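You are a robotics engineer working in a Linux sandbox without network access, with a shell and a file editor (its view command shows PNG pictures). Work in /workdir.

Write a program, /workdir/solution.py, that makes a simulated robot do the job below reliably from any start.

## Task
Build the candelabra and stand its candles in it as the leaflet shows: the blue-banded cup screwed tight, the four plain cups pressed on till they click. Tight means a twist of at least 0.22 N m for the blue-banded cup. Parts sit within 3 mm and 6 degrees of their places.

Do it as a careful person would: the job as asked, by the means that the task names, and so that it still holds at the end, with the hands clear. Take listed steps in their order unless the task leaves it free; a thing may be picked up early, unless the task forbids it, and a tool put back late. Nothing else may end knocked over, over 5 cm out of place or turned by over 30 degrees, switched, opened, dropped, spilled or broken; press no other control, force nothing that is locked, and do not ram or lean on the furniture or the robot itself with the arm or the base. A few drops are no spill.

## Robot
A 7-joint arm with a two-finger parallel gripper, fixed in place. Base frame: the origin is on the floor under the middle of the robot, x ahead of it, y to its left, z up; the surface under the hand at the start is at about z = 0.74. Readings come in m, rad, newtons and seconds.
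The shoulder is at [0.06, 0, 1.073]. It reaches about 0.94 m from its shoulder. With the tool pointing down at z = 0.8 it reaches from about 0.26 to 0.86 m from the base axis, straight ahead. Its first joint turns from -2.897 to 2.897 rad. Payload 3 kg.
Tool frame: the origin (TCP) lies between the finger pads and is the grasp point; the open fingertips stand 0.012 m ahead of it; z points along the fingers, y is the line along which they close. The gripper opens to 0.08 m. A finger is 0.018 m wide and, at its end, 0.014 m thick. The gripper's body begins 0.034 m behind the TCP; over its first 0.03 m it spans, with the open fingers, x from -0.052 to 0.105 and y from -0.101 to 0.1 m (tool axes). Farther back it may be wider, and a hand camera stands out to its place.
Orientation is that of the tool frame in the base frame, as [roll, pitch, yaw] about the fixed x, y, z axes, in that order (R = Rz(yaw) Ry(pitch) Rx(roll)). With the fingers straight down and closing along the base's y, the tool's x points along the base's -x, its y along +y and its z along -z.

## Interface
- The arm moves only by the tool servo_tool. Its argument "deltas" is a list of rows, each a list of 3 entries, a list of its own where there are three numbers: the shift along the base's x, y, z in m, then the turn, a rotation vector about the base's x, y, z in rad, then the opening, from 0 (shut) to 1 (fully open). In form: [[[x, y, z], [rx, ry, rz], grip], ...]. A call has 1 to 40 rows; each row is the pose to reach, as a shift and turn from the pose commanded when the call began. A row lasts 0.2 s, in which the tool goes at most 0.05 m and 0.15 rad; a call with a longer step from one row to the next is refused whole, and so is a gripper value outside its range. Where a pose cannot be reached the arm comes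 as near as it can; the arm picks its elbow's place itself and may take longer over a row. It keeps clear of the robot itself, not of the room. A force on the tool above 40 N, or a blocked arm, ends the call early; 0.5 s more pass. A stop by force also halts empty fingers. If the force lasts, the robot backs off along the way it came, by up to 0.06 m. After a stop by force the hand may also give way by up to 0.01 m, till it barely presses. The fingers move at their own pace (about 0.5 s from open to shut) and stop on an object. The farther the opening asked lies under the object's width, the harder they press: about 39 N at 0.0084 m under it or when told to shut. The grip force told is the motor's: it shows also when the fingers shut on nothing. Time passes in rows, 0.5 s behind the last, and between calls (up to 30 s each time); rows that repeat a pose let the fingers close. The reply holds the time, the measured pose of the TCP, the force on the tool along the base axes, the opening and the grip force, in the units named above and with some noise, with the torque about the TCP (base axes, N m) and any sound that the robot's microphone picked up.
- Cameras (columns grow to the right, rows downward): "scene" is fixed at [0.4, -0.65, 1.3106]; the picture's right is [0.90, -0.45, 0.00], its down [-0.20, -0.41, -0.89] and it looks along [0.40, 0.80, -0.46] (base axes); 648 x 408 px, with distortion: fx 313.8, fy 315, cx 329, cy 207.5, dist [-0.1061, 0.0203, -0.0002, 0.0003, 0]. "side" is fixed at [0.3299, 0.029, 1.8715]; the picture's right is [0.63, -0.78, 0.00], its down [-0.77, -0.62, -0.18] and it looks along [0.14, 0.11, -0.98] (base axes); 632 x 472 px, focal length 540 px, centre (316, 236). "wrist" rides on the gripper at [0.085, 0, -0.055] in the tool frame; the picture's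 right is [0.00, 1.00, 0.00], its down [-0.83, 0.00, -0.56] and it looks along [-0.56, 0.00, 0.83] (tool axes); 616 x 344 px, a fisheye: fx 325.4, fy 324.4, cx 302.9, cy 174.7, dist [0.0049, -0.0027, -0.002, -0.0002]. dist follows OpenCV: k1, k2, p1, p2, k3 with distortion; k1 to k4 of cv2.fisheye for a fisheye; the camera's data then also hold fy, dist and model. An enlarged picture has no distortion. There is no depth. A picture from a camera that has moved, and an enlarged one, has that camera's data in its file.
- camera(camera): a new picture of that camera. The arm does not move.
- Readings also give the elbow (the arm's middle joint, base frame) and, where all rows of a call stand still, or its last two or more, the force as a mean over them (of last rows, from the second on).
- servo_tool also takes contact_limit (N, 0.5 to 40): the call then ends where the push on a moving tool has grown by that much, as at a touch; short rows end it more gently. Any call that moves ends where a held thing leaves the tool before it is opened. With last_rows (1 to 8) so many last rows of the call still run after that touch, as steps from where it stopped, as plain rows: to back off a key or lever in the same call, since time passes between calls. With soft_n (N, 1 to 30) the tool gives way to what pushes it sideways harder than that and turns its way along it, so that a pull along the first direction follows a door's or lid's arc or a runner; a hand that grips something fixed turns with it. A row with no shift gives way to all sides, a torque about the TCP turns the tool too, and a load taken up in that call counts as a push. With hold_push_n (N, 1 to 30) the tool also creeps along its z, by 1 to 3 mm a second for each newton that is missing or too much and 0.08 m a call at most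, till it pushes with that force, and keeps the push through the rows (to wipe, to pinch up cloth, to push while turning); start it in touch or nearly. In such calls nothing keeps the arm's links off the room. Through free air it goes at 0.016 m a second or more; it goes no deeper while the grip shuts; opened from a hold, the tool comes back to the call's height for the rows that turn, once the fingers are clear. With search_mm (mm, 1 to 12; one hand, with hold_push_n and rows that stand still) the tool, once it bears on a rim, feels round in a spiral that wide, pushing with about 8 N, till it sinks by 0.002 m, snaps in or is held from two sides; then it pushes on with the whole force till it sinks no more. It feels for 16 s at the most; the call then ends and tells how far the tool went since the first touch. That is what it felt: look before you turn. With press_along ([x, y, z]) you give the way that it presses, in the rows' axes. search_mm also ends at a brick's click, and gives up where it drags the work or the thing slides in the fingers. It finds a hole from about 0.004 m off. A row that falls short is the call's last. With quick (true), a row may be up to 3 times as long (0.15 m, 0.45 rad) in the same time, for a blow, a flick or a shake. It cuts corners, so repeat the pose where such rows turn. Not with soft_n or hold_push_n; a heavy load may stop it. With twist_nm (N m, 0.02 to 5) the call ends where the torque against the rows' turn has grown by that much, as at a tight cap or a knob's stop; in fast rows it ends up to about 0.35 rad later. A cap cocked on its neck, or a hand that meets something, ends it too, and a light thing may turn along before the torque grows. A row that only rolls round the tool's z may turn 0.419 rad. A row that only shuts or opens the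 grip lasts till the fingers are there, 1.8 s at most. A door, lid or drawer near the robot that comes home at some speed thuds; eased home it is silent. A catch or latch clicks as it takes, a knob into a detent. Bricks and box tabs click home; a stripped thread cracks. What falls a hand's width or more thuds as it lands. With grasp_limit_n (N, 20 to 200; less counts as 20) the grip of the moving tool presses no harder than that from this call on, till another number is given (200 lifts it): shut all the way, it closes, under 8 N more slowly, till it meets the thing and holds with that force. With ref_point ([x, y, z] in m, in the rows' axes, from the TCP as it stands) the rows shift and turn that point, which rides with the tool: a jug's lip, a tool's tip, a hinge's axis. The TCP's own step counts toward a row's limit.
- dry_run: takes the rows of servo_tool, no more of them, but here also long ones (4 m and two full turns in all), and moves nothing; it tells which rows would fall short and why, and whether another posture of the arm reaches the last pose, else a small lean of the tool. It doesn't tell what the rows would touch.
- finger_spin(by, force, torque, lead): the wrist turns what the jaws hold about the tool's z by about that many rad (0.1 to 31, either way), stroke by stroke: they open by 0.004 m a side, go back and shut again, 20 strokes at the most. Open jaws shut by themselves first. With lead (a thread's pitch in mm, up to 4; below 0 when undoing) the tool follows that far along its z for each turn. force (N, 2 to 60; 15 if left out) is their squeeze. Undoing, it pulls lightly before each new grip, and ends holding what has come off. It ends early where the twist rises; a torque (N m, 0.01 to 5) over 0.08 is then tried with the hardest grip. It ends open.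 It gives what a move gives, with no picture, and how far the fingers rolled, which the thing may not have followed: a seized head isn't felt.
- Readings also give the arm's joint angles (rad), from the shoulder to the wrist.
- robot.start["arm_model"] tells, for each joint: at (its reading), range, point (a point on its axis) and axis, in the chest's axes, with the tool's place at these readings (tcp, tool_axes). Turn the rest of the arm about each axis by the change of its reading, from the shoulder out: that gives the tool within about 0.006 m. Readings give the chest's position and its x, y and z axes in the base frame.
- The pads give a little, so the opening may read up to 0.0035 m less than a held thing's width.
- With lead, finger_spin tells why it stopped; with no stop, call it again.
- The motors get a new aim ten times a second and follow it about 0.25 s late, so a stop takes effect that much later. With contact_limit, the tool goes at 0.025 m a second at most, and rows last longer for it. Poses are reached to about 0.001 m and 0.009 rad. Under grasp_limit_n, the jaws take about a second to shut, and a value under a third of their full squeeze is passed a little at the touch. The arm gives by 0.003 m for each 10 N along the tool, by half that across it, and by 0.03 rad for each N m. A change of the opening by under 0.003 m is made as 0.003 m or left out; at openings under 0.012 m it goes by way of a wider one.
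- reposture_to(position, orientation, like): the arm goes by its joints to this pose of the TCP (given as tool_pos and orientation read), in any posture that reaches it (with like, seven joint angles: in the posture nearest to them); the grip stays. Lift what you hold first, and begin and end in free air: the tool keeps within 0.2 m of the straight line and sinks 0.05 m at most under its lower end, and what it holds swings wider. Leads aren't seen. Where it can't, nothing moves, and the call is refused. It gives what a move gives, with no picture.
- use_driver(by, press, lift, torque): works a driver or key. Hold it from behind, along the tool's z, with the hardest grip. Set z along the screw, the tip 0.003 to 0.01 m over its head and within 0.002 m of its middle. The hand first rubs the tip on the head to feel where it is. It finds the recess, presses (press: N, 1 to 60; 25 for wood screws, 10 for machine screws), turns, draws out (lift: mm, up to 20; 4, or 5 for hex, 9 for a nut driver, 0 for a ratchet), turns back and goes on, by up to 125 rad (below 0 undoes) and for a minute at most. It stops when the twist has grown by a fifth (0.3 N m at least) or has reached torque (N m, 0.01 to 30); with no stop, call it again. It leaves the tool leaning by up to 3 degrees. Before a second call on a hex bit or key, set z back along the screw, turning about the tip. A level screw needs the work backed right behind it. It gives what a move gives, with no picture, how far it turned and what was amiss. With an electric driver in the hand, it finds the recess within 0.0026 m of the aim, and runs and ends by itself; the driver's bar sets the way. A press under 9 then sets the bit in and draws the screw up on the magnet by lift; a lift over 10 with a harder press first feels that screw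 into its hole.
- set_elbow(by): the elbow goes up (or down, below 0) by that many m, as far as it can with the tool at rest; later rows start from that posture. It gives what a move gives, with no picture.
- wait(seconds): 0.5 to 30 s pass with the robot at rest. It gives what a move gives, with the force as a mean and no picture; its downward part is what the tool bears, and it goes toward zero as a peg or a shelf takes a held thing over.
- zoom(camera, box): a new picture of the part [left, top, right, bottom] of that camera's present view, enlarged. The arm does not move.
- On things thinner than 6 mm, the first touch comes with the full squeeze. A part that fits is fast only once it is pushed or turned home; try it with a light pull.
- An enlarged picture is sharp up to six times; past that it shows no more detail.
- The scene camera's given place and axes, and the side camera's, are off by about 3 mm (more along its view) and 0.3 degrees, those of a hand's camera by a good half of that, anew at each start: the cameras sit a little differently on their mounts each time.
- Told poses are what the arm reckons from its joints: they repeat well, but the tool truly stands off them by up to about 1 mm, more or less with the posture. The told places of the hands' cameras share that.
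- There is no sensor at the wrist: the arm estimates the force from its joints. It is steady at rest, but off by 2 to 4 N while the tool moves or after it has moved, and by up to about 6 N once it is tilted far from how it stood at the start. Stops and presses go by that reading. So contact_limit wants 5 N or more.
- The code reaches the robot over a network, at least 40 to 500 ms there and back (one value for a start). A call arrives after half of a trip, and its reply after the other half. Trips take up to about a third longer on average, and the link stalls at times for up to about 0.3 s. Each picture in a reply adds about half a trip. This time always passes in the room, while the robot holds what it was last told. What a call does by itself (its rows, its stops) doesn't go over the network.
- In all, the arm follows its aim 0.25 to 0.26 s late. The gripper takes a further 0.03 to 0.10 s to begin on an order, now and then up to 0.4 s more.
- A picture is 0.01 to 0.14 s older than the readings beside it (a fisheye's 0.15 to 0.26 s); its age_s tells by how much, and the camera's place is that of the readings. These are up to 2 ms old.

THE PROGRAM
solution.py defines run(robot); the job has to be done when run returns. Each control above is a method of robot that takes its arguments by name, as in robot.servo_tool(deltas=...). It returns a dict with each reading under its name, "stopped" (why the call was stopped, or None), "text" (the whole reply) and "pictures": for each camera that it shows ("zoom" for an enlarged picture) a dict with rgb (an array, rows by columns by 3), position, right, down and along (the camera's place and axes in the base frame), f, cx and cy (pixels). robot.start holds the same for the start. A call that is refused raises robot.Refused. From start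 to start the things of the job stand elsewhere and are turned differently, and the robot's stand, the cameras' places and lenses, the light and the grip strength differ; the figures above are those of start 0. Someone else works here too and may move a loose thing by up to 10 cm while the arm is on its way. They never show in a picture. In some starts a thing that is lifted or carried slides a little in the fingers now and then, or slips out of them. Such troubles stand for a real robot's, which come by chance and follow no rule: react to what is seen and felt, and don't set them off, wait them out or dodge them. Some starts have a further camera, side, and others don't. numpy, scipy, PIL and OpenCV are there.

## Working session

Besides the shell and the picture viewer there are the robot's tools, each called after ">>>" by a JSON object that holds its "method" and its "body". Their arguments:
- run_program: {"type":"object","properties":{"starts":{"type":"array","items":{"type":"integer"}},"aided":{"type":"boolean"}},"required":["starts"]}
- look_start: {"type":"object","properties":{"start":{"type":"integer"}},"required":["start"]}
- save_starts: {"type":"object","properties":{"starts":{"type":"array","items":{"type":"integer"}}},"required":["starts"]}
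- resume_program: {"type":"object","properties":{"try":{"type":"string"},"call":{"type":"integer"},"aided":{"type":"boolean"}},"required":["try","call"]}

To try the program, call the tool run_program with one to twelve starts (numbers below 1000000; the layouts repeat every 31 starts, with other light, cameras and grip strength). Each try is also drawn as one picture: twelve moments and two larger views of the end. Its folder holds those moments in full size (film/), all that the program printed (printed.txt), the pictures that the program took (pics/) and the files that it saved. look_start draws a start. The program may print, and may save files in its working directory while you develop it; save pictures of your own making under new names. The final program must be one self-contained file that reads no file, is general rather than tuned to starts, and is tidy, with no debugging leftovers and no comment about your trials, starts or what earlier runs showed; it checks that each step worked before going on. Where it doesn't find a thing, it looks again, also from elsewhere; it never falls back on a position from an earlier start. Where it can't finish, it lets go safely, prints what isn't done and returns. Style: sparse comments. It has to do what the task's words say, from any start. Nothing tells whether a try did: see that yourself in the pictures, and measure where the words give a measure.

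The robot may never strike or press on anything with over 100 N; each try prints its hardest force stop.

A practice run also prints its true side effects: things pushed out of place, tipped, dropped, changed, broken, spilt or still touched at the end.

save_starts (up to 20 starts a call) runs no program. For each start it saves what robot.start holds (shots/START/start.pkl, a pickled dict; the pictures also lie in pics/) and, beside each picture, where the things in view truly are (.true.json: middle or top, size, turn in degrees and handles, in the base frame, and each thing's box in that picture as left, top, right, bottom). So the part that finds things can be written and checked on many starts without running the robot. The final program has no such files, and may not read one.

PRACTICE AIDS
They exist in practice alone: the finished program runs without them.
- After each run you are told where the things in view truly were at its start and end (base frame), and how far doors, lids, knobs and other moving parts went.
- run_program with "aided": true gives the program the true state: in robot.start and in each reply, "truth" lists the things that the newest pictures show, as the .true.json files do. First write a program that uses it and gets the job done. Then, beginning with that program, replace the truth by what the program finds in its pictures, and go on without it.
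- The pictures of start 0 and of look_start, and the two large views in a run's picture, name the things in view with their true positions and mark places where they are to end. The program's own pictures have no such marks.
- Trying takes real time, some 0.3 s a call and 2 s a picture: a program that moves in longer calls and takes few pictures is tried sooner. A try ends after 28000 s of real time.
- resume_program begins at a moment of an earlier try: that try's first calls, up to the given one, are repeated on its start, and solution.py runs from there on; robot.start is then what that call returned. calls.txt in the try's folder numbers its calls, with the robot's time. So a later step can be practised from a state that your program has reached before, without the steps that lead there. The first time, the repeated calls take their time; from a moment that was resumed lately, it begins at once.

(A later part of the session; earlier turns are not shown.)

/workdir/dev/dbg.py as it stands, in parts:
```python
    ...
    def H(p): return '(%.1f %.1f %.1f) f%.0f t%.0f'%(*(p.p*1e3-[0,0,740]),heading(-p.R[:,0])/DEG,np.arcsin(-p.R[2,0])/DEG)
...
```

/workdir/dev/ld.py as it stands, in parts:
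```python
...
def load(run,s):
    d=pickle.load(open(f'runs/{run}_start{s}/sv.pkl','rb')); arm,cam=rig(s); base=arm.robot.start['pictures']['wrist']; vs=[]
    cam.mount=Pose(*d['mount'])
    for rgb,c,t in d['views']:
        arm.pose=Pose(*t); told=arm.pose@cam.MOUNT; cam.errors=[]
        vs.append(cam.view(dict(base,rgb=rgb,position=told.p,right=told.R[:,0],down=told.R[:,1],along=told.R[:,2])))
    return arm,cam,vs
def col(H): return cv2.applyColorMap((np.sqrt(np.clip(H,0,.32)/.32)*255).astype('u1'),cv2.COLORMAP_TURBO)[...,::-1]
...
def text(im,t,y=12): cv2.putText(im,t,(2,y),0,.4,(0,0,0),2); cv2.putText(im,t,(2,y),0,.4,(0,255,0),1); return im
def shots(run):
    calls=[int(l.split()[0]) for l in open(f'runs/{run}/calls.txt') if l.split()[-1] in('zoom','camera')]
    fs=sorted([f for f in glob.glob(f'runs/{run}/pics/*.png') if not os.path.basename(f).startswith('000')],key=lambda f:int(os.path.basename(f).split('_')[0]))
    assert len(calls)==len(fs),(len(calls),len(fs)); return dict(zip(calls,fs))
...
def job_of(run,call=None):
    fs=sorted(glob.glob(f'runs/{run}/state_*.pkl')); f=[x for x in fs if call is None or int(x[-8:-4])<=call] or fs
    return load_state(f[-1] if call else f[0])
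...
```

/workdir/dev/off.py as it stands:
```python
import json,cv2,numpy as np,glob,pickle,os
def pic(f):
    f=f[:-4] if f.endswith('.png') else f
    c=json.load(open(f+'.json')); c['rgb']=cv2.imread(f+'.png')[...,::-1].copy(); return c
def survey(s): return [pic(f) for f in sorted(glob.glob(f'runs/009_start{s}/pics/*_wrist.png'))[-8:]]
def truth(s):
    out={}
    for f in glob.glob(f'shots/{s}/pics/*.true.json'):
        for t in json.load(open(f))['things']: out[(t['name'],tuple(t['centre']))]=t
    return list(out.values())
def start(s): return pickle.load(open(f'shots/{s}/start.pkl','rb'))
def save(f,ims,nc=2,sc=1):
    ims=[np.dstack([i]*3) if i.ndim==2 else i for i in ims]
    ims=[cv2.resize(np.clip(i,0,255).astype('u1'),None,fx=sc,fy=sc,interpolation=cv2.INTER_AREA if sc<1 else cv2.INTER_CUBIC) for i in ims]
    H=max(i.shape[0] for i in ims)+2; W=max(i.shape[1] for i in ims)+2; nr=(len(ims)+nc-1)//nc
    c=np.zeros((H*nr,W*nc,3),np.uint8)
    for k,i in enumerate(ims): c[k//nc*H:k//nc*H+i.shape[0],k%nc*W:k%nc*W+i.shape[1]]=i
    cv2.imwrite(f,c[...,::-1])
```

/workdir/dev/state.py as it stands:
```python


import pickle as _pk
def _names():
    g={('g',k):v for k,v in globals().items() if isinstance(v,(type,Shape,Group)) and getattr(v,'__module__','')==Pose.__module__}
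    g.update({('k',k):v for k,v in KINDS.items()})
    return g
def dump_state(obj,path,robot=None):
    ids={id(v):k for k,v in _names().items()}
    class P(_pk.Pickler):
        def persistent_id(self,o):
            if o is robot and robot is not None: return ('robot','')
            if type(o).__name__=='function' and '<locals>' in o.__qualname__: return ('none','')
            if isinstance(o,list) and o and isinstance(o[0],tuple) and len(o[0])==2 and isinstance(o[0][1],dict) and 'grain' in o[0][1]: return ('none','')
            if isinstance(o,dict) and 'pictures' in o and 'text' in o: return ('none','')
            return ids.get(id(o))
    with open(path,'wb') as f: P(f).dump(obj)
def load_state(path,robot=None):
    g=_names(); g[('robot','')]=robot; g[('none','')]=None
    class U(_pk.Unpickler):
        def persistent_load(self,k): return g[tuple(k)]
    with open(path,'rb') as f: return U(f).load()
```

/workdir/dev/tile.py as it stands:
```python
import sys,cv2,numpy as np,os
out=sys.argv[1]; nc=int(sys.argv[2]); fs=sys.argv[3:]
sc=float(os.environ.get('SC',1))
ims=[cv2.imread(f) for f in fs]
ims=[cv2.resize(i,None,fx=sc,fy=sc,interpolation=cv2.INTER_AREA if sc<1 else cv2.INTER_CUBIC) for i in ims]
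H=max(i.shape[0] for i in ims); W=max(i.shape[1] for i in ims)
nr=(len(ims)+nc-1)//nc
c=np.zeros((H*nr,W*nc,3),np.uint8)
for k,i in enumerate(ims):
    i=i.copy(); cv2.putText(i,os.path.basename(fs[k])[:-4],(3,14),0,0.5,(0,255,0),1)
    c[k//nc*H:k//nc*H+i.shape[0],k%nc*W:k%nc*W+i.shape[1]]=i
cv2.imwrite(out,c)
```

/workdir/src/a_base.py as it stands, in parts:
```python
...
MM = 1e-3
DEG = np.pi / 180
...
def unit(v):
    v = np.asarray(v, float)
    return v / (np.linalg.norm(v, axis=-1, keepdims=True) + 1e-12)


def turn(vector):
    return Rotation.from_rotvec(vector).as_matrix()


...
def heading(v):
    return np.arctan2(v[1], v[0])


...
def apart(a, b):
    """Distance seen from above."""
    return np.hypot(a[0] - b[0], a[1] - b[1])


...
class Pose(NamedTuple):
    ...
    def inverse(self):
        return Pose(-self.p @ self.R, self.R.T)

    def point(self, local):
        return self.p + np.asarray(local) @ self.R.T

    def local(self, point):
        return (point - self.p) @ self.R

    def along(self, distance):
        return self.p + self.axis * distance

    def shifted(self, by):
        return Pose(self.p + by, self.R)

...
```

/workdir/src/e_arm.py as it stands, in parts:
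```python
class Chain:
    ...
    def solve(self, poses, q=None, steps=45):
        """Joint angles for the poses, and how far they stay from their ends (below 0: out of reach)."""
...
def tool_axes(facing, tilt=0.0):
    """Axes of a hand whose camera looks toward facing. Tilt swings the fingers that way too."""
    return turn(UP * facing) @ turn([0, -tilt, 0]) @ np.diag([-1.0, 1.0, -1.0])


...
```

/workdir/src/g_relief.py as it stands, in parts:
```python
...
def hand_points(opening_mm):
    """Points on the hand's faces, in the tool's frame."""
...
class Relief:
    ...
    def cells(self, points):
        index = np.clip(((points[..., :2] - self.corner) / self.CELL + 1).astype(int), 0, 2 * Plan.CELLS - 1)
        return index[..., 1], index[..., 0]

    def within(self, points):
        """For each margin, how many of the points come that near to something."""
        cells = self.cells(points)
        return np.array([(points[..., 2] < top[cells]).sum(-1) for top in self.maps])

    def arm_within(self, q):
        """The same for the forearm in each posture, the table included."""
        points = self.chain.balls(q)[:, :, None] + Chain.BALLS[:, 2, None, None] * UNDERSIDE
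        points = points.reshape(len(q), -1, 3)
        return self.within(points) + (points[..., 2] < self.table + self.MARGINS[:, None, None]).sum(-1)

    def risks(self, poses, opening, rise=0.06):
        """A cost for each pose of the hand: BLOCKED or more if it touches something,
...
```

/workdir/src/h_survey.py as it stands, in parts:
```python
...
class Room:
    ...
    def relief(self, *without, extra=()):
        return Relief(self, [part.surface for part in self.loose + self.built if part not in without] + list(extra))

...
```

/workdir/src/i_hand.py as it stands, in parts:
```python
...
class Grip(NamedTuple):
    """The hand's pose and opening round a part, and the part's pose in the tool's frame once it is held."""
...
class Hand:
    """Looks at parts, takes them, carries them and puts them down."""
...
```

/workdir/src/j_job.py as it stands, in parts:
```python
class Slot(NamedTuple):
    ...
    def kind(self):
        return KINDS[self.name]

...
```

```bash
cd /workdir && for s in 7 10 12; do echo == $s; grep -A6 SURVEY runs/031_start$s/log.txt | grep -v "done\|sight\|GRASP\|shut" | head -12 | cut -c1-200; done; python dev/tile.py pics/t.png 4 $(for s in 7 10 12 11; do ls runs/031_start$s/fits/*map* | head -1; done) $(for s in 7 10 12 11; do ls runs/031_start$s/fits/*map* | head -2 | tail -1; done)
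```

```text
== 7
[159 t249] SURVEY table 0.7404 {'foot': 1, 'pan': 5, 'stem': 1, 'branch': 1, 'blue-banded cup': 1, 'ball': 1, 'plain cup': 4, 'collar': 1, 'blue candle': 4, 'cream candle': 1} cpu 86
[159 t249]     blue-banded cup (174.5 356.8 2.8) lean 0.1@7
[159 t249]     plain cup (596.6 399.1 14.1) lean 87.1@89
[159 t249]     plain cup (349.4 629.8 14.4) lean 87.7@56
[159 t249]     plain cup (423.7 452.7 14.1) lean 87.3@-117
[159 t249]     plain cup (322.3 493.5 20.5) lean 87.6@54
--
[599 t1271] SURVEY table 0.7396 {'plain cup': 1, 'blue candle': 4, 'cream candle': 1} cpu 252
[599 t1271]     plain cup (596.6 399.1 13.2) lean 87.1@89
[602 t1279] follow_arms -0.3
[602 t1279] PRINT plain cup on arm 4: the plain cup cannot be gripped
[602 t1279] RECOVER (2,) w80.0 (533.5 295.8 344.2) f120 t-9
== 10
[174 t274] SURVEY table 0.7398 {'foot': 1, 'pan': 5, 'stem': 1, 'branch': 1, 'plain cup': 4, 'blue-banded cup': 1, 'collar': 1, 'ball': 1, 'blue candle': 4, 'cream candle': 1} cpu 93
[174 t274]     plain cup (322.6 613.8 13.8) lean 87.6@32
[174 t274]     blue-banded cup (480.2 615.5 1.7) lean 0.3@-58
[174 t274]     plain cup (283.9 439.4 13.9) lean 87.8@53
[174 t274]     plain cup (170.3 825.2 20.8) lean 86.8@169
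[174 t274]     plain cup (169.4 784.9 20.6) lean 87.4@-16
--
[666 t1439] SURVEY table 0.7401 {'plain cup': 1, 'blue candle': 4, 'cream candle': 1} cpu 263
[666 t1439]     plain cup (170.3 825.2 21.0) lean 86.8@169
[669 t1444] follow_arms -0.6
[669 t1444] PRINT plain cup on arm 4: the plain cup cannot be gripped
[669 t1444] RECOVER (2,) w79.9 (355.8 505.1 343.3) f0 t-9
== 12
[171 t271] SURVEY table 0.7403 {'foot': 1, 'stem': 1, 'pan': 5, 'branch': 1, 'blue-banded cup': 1, 'plain cup': 4, 'ball': 1, 'collar': 1, 'blue candle': 4, 'cream candle': 1} cpu 90
[171 t271]     blue-banded cup (237.0 772.8 2.0) lean 0.4@-82
[171 t271]     plain cup (83.7 682.5 11.6) lean 82.5@73
[171 t271]     plain cup (342.9 374.5 14.0) lean 87.3@111
[171 t271]     plain cup (358.6 282.7 14.2) lean 87.6@29
[171 t271]     plain cup (315.3 263.1 14.1) lean 87.5@-125
--
[646 t1380] SURVEY table 0.7389 {'plain cup': 1, 'blue candle': 4, 'cream candle': 1} cpu 254
[646 t1380]     plain cup (83.7 682.5 10.3) lean 82.5@73
[649 t1389] follow_arms 0.2
[649 t1389] PRINT plain cup on arm 4: the plain cup cannot be gripped
[649 t1389] RECOVER (2,) w79.9 (506.2 397.4 344.8) f120 t-9
```

View /workdir/pics/t.png

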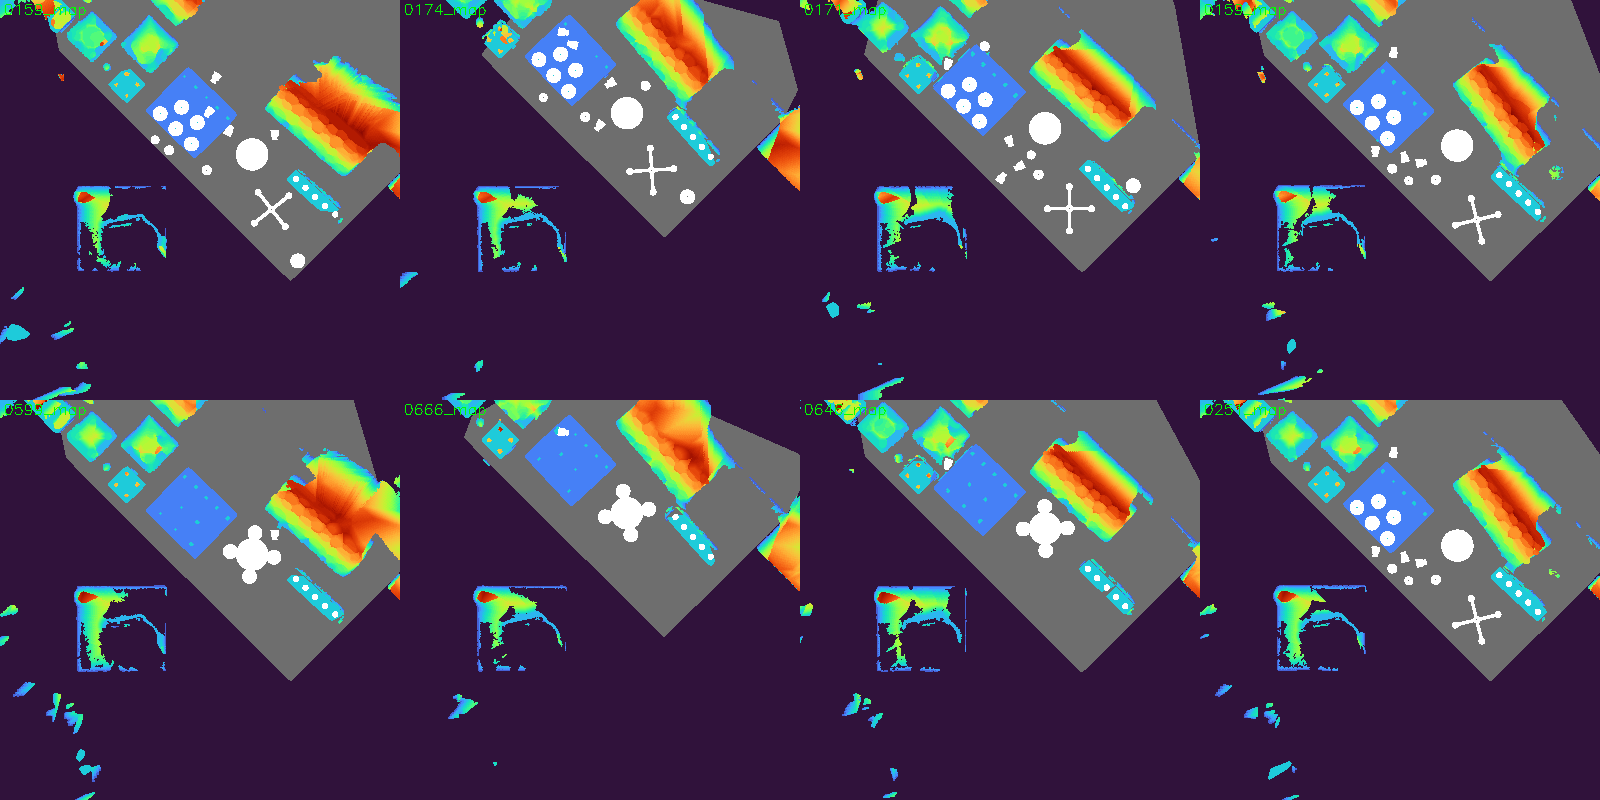

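View /workdir/pics/t.png

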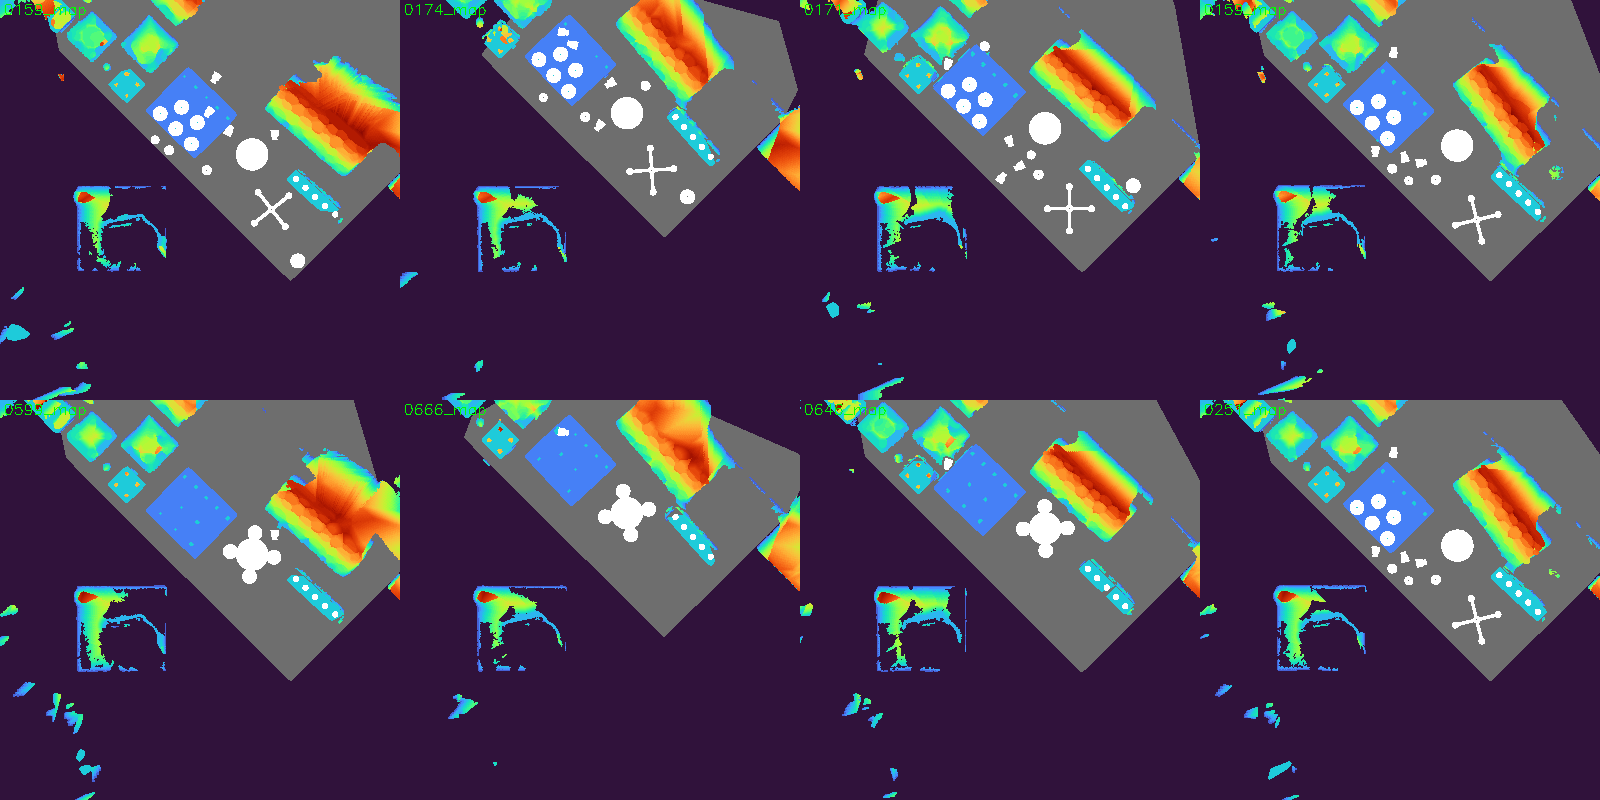

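```bash
cd /workdir && sed -i '1i class Refused(Exception): pass' dev/ld.py && python dev/mem.py; python dev/why.py 031_start7,170,597,399 031_start10,600,170,825 031_start12,600,84,682 031_start6,180,478,592
```

```text
start peak 93 now 92
job peak 113 now 113
views 21 peak 271 now 271
chart 4s peak 666 now 490
views 21 peak 666 now 490
chart 4s peak 745 now 698
{'brass': (dtype('uint8'), (900, 900)), 'plain': (dtype('uint8'), (900, 900)), 'table': (dtype('uint8'), (900, 900)), 'wood': (dtype('uint8'), (900, 900)), 'ground': (dtype('uint8'), (900, 900)), 'seen': (dtype('uint8'), (900, 900)), 'grain': (dtype('float32'), (900, 900))}
== 031_start7,170,597,399 plain cup reach 0.681
f-91t12:183/177/172 f-91t-12:80/70/65 f-91t22:500/500/500 f-91t-22:77/75/74 f-91t-39:109/111/111 f-91t30:500/500/500 f-91t-0:135/124/113 f-76t-0:142/138/133 f-106t-0:160/154/147 f-61t-0:169/165/162 f-121t-0:170/165/156 f-1t-0:131/126/117 f89t-0:107/101/90 f104t-0:156/151/146 f74t-0:71/69/68 f119t-0:178/173/171 f59t-0:69/68/67 f179t-0:138/132/122
  best 65.0 hand [  0   0   3  57 595] arm [ 0  2  3 10 44]
  best 67.0 hand [  0   0   0   0 181] arm [ 1  3  4 11 35]
== 031_start10,600,170,825 plain cup reach 0.834
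f-11t12:500/500/500 f-11t-12:500/500/500 f-11t22:500/500/500 f-11t-22:500/500/500 f-11t-39:500/500/500 f-11t30:500/500/500 f-11t-0:500/500/500 f4t-0:500/500/500 f-26t-0:500/500/500 f19t-0:500/500/500 f-41t-0:500/500/500 f79t-0:500/500/500 f169t-0:500/500/500 f-176t-0:500/500/500 f154t-0:500/500/500 f-161t-0:500/500/500 f139t-0:500/500/500 f-101t-0:500/500/500
  best 500.0 hand [ 20  37  59 119 219] arm [0 0 0 0 0]
  best 500.0 hand [ 15  31  49  89 145] arm [0 0 0 0 0]
== 031_start12,600,84,682 plain cup reach 0.701
f-107t12:198/188/180 f-107t-12:171/159/150 f-107t22:236/227/218 f-107t-22:157/148/139 f-107t-39:171/165/158 f-107t30:500/500/500 f-107t-0:173/163/155 f-92t-0:191/178/170 f-122t-0:168/159/149 f-77t-0:181/171/165 f-137t-0:197/192/183 f-17t-0:197/191/185 f73t-0:147/135/126 f88t-0:143/127/118 f58t-0:159/151/143 f103t-0:136/126/119 f43t-0:203/199/190 f163t-0:200/194/188
  best 118.0 hand [  67  197  330  652 1627] arm [0 0 0 0 0]
  best 119.0 hand [  62  206  393  877 1767] arm [0 0 0 0 0]
== 031_start6,180,478,592 plain cup reach 0.717
f-5t12:94/90/86 f-5t-12:93/89/86 f-5t22:96/91/86 f-5t-22:94/90/86 f-5t-39:500/500/500 f-5t30:101/92/87 f-5t-0:94/92/87 f10t-0:79/77/74 f-20t-0:90/88/85 f25t-0:8/7/6 f-35t-0:86/85/81 f85t-0:97/95/90 f175t-0:94/92/87 f-170t-0:79/77/74 f160t-0:90/88/85 f-155t-0:8/7/6 f145t-0:86/85/81 f-95t-0:100/98/94
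  best 6.0 hand [  0   3  12  58 199] arm [0 0 0 0 0]
  best 6.0 hand [  0   3  12  58 199] arm [0 0 0 0 0]
```

View /workdir/pics/t.png

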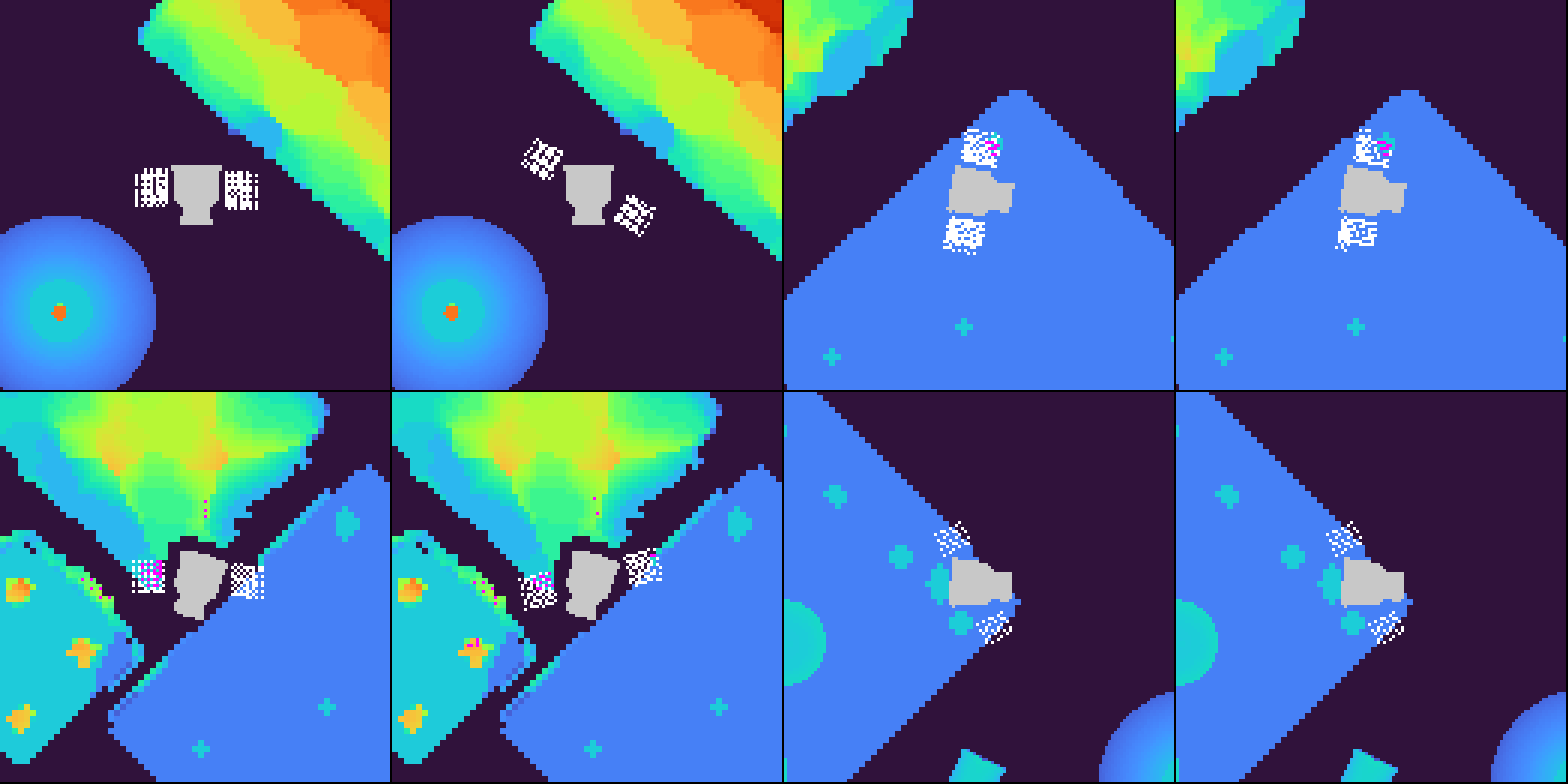

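```bash
cd /workdir && cat > dev/at.py <<'E'
exec(open('dev/ld.py').read())
ims=[]
for spec in sys.argv[1:]:
    run,x,y,k=spec.split(','); job=job_of(run); sh=shots(run); P=np.array([float(x)/1e3,float(y)/1e3,.765]); c=[]
    for n,f in sh.items():
        if 'zoom' not in f or n<10: continue
        p=json.load(open(f[:-4]+'.json')); d=np.linalg.norm(np.cross(P-p['position'],p['along']))
        if d<.035: c.append((n,f))
    print(spec,[n for n,f in c])
    for n,f in c[::max(1,len(c)//int(k))][:int(k)]: ims.append(text(cv2.resize(np.array(pic(f)['rgb'])[...,:3].astype('u1'),(400,400),interpolation=cv2.INTER_AREA),'%s %d'%(run,n)))
save('pics/t.png',ims,4)
E
sed -i '1i import json' dev/at.py; python dev/at.py 031_start12,86,700,4 031_start11,915,267,3 031_start10,152,828,2 031_start7,597,418,1 031_start6,460,593,2
```

```text
031_start12,86,700,4 [99]
031_start11,915,267,3 []
031_start10,152,828,2 [117]
031_start7,597,418,1 [102, 593, 710, 830, 929, 938, 944, 1049, 1136, 1241, 1271, 1280, 1283, 1291, 1365]
031_start6,460,593,2 [108, 196, 324]
```

View /workdir/pics/t.png

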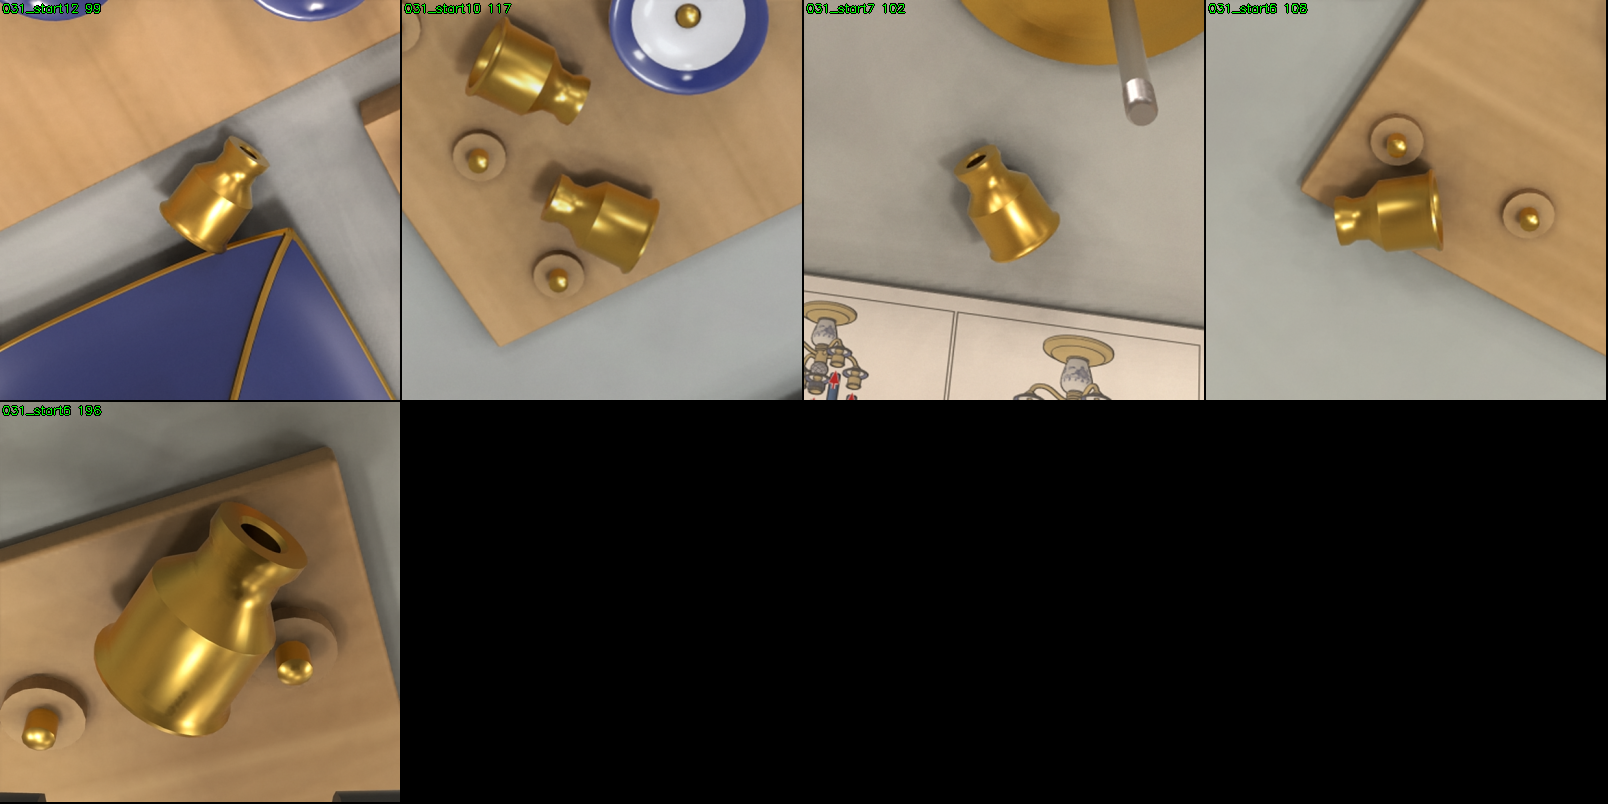

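```bash
cd /workdir && cat > dev/odd.py <<'E'
exec(open('dev/ld.py').read())
from itertools import product
def pinches(part):
    surface, found = part.surface[::3], []
    for facing, pitch, roll in product(range(0, 360, 15), (0, 15, -15, 30, -30), (0, 15, -15, 28, -28)):
        R = tool_axes(facing * DEG, pitch * DEG) @ turn([roll * DEG, 0, 0])
        for share, higher in product((0.12, 0.4, 0.65, 0.85), (0, 3, 6)):
            pose = Pose(part.pose.along(share * part.kind.model.height) - R[:, 2] * (Hand.PAD + higher * MM), R)
            points = pose.local(surface)
            points = points[(np.abs(points[:, 0]) < 9 * MM) & (points[:, 2] < 9.5 * MM)]
            y = points[:, 1]
            ends = [points[y < y.min() + 0.6 * MM].mean(0), points[y > y.max() - 0.6 * MM].mean(0)]
            skew = np.arccos(unit(ends[1] - ends[0])[1])
            if skew < 28 * DEG:
                pose = pose.shifted(R[:, 1] * (y.min() + y.max()) / 2)
                off = np.linalg.norm(np.cross(pose.local(part.centre), [0, 1, 0]))
                found.append(Grip(pose, np.ptp(y) + 8 * MM, pose.inverse() @ part.pose, higher + 20 * skew + 400 * off + (abs(pitch) + abs(roll)) / 8))
    return found
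ims=[]
for spec in sys.argv[1:]:
    run,call,x,y=spec.split(','); job=job_of(run,int(call)); room,hand=job.room,job.hand
    p=min(room.loose,key=lambda p:apart(p.pose.p,[float(x)/1e3,float(y)/1e3])); t=time.time()
    G=pinches(p); t1=time.time(); rel=room.relief(p); R=rel.risks([g.pose for g in G],[g.opening for g in G]); C=R+[g.cost for g in G]
    print('==',spec,len(G),'free',(R<50).sum(),'%.1fs %.1fs'%(t1-t,time.time()-t1))
    for k,i in enumerate(np.argsort(C+100*(R>=50))[[0,1,8]]):
        g=G[i]; im=col(np.maximum(rel.top,0)).copy(); H=g.pose.point(hand_points(round(g.opening/MM))); c=rel.cells(H); bad=H[:,2]<rel.maps[0][c]
        im[rel.cells(p.surface)]=(200,200,200); low=H[:,2]<.775; im[c[0][low],c[1][low]]=(255,255,255); im[c[0][bad],c[1][bad]]=(255,0,255)
        q=job.arm.chain.solve([g.pose])[0]; print('  risk %.0f cost %.0f w%.0f f%.0f t%.0f r%.0f z%.0f'%(R[i],g.cost,g.opening*1e3,heading(-g.pose.R[:,0])/DEG,np.arcsin(-g.pose.R[2,0])/DEG,np.arcsin(g.pose.R[2,1])/DEG,g.pose.p[2]*1e3-740),'hand',rel.within(H),'arm',rel.arm_within(q)[:,0])
        r,kk=rel.cells(p.centre)
        if k!=1: ims.append(cv2.resize(im[r-50:r+50,kk-50:kk+50][::-1],None,fx=3,fy=3,interpolation=0))
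save('pics/t.png',ims,4)
E
python dev/odd.py 031_start7,170,597,399 031_start10,600,170,825 031_start12,600,84,682 031_start6,180,478,592
```

```text
== 031_start7,170,597,399 7040 free 29 0.7s 4.9s
  risk 2 cost 5 w53 f30 t-15 r0 z16 hand [  0   0   1  43 519] arm [0 0 0 0 0]
  risk 2 cost 8 w53 f30 t-15 r0 z19 hand [  0   0   2  39 496] arm [0 0 0 0 0]
  risk 3 cost 13 w45 f60 t-15 r0 z17 hand [  0   0   8  56 404] arm [0 0 0 0 0]
== 031_start10,600,170,825 7016 free 325 0.8s 4.2s
  risk 3 cost 7 w53 f-135 t-30 r0 z25 hand [  0   0  10  20 127] arm [0 0 0 0 0]
  risk 3 cost 7 w53 f45 t30 r0 z25 hand [  0   0  10  24 165] arm [0 0 0 0 0]
  risk 1 cost 10 w53 f45 t30 r0 z26 hand [  0   0   0  22 158] arm [0 0 0 0 0]
== 031_start12,600,84,682 7012 free 0 0.8s 5.3s
  risk 87 cost 10 w53 f135 t15 r0 z17 hand [  10   80  190  436 1217] arm [0 0 0 0 0]
  risk 89 cost 10 w53 f-45 t-15 r0 z17 hand [  10   80  190  456 1353] arm [0 0 0 0 0]
  risk 94 cost 9 w53 f135 t15 r0 z18 hand [  24   78  166  452 1365] arm [0 0 0 0 0]
== 031_start6,180,478,592 7018 free 310 0.8s 5.3s
  risk 2 cost 6 w50 f45 t-0 r0 z24 hand [  0   0   0  93 256] arm [0 0 0 0 0]
  risk 2 cost 6 w50 f-135 t-0 r0 z24 hand [  0   0   0  93 256] arm [0 0 0 0 0]
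  risk 8 cost 4 w53 f45 t-0 r0 z24 hand [  0  10  15  92 302] arm [0 0 0 0 0]
```

View /workdir/pics/t.png

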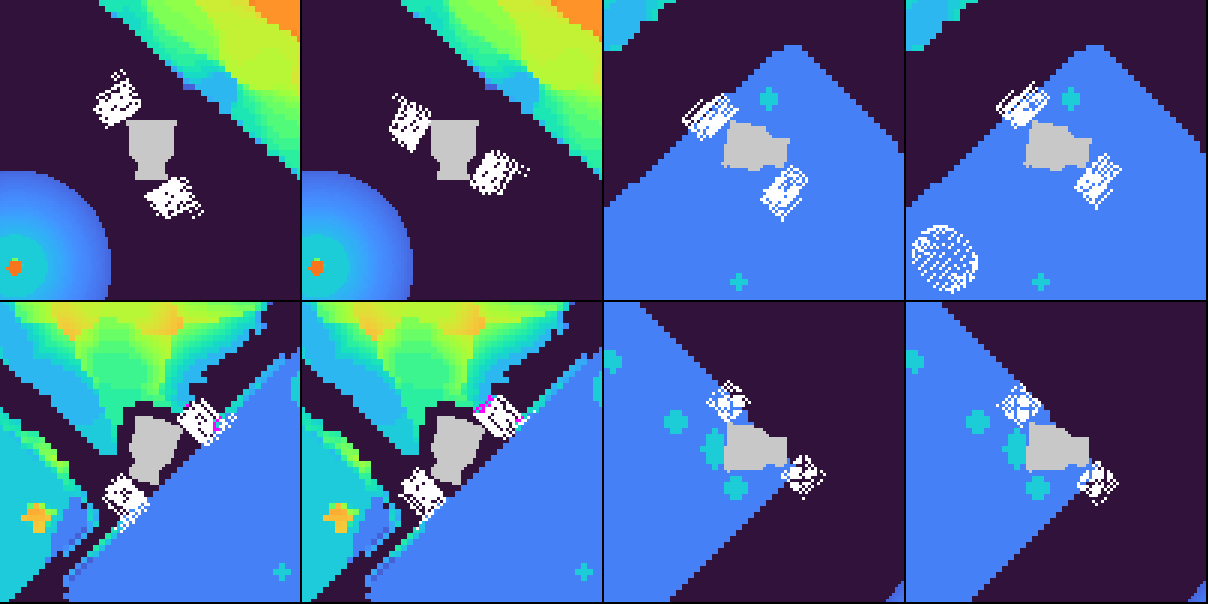

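```bash
cd /workdir && wc -l src/*.py && cat build.sh && ls dev runs | head -100
```

```text
   93 src/a_base.py
   76 src/b_shapes.py
   92 src/c_parts.py
  167 src/d_view.py
  248 src/e_arm.py
  142 src/f_room.py
   78 src/g_relief.py
  231 src/h_survey.py
  288 src/i_hand.py
  431 src/j_job.py
 1846 total
#!/bin/sh
# ./build.sh = final; ./build.sh d [state [script]] = with debug hooks
cd /workdir
if [ -n "$1" ]; then cat src/*.py | sed 's/\bprint(/print_(/' > solution.py; cat dev/dbg.py >> solution.py; echo $2 $3 > dev/resume.txt; else cat src/*.py > solution.py; fi
python -m py_compile solution.py
dev:
at.py
cache
cal.py
col.py
dbg.py
ed.py
exp.py
exp2.py
fake.py
fing.py
h.py
hand.py
id_0.pkl
id_1.pkl
id_2.pkl
id_3.pkl
k0.py
ld.py
lg.sh
lib0.py
m_scene_0.png
m_scene_1.png
m_scene_2.png
m_side_0.png
m_side_1.png
m_side_2.png
m_wrist_0.png
m_wrist_1.png
m_wrist_2.png
mem.py
mkroom.py
mont.py
odd.py
off.py
padcal.py
rect.py
resume.txt
state.py
t.png
t1.py
t10.py
t11.py
t12.py
t2.png
t2.py
t3.png
t3.py
t4.png
t4.py
t5.py
t6.py
t7.py
t8.py
t9.py
tile.py
tr.py
vis.py
why.py
x1.py
x2.py
x3.py
x4.py

runs:
002_start0
003_start0
004_start0
005_start0
006_start0
007_start0
008_start0
008_start31
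009_start0
009_start1
009_start12
009_start2
009_start3
009_start5
009_start6
009_start9
010_start0
011_start0
012_start0
013_start0
014_start0
015_start0
016_start0
017_start0
018_start0
019_start0
020_start1
020_start2
020_start3
020_start4
020_start6
021_start3
021_start5
022_start3
022_start5
```

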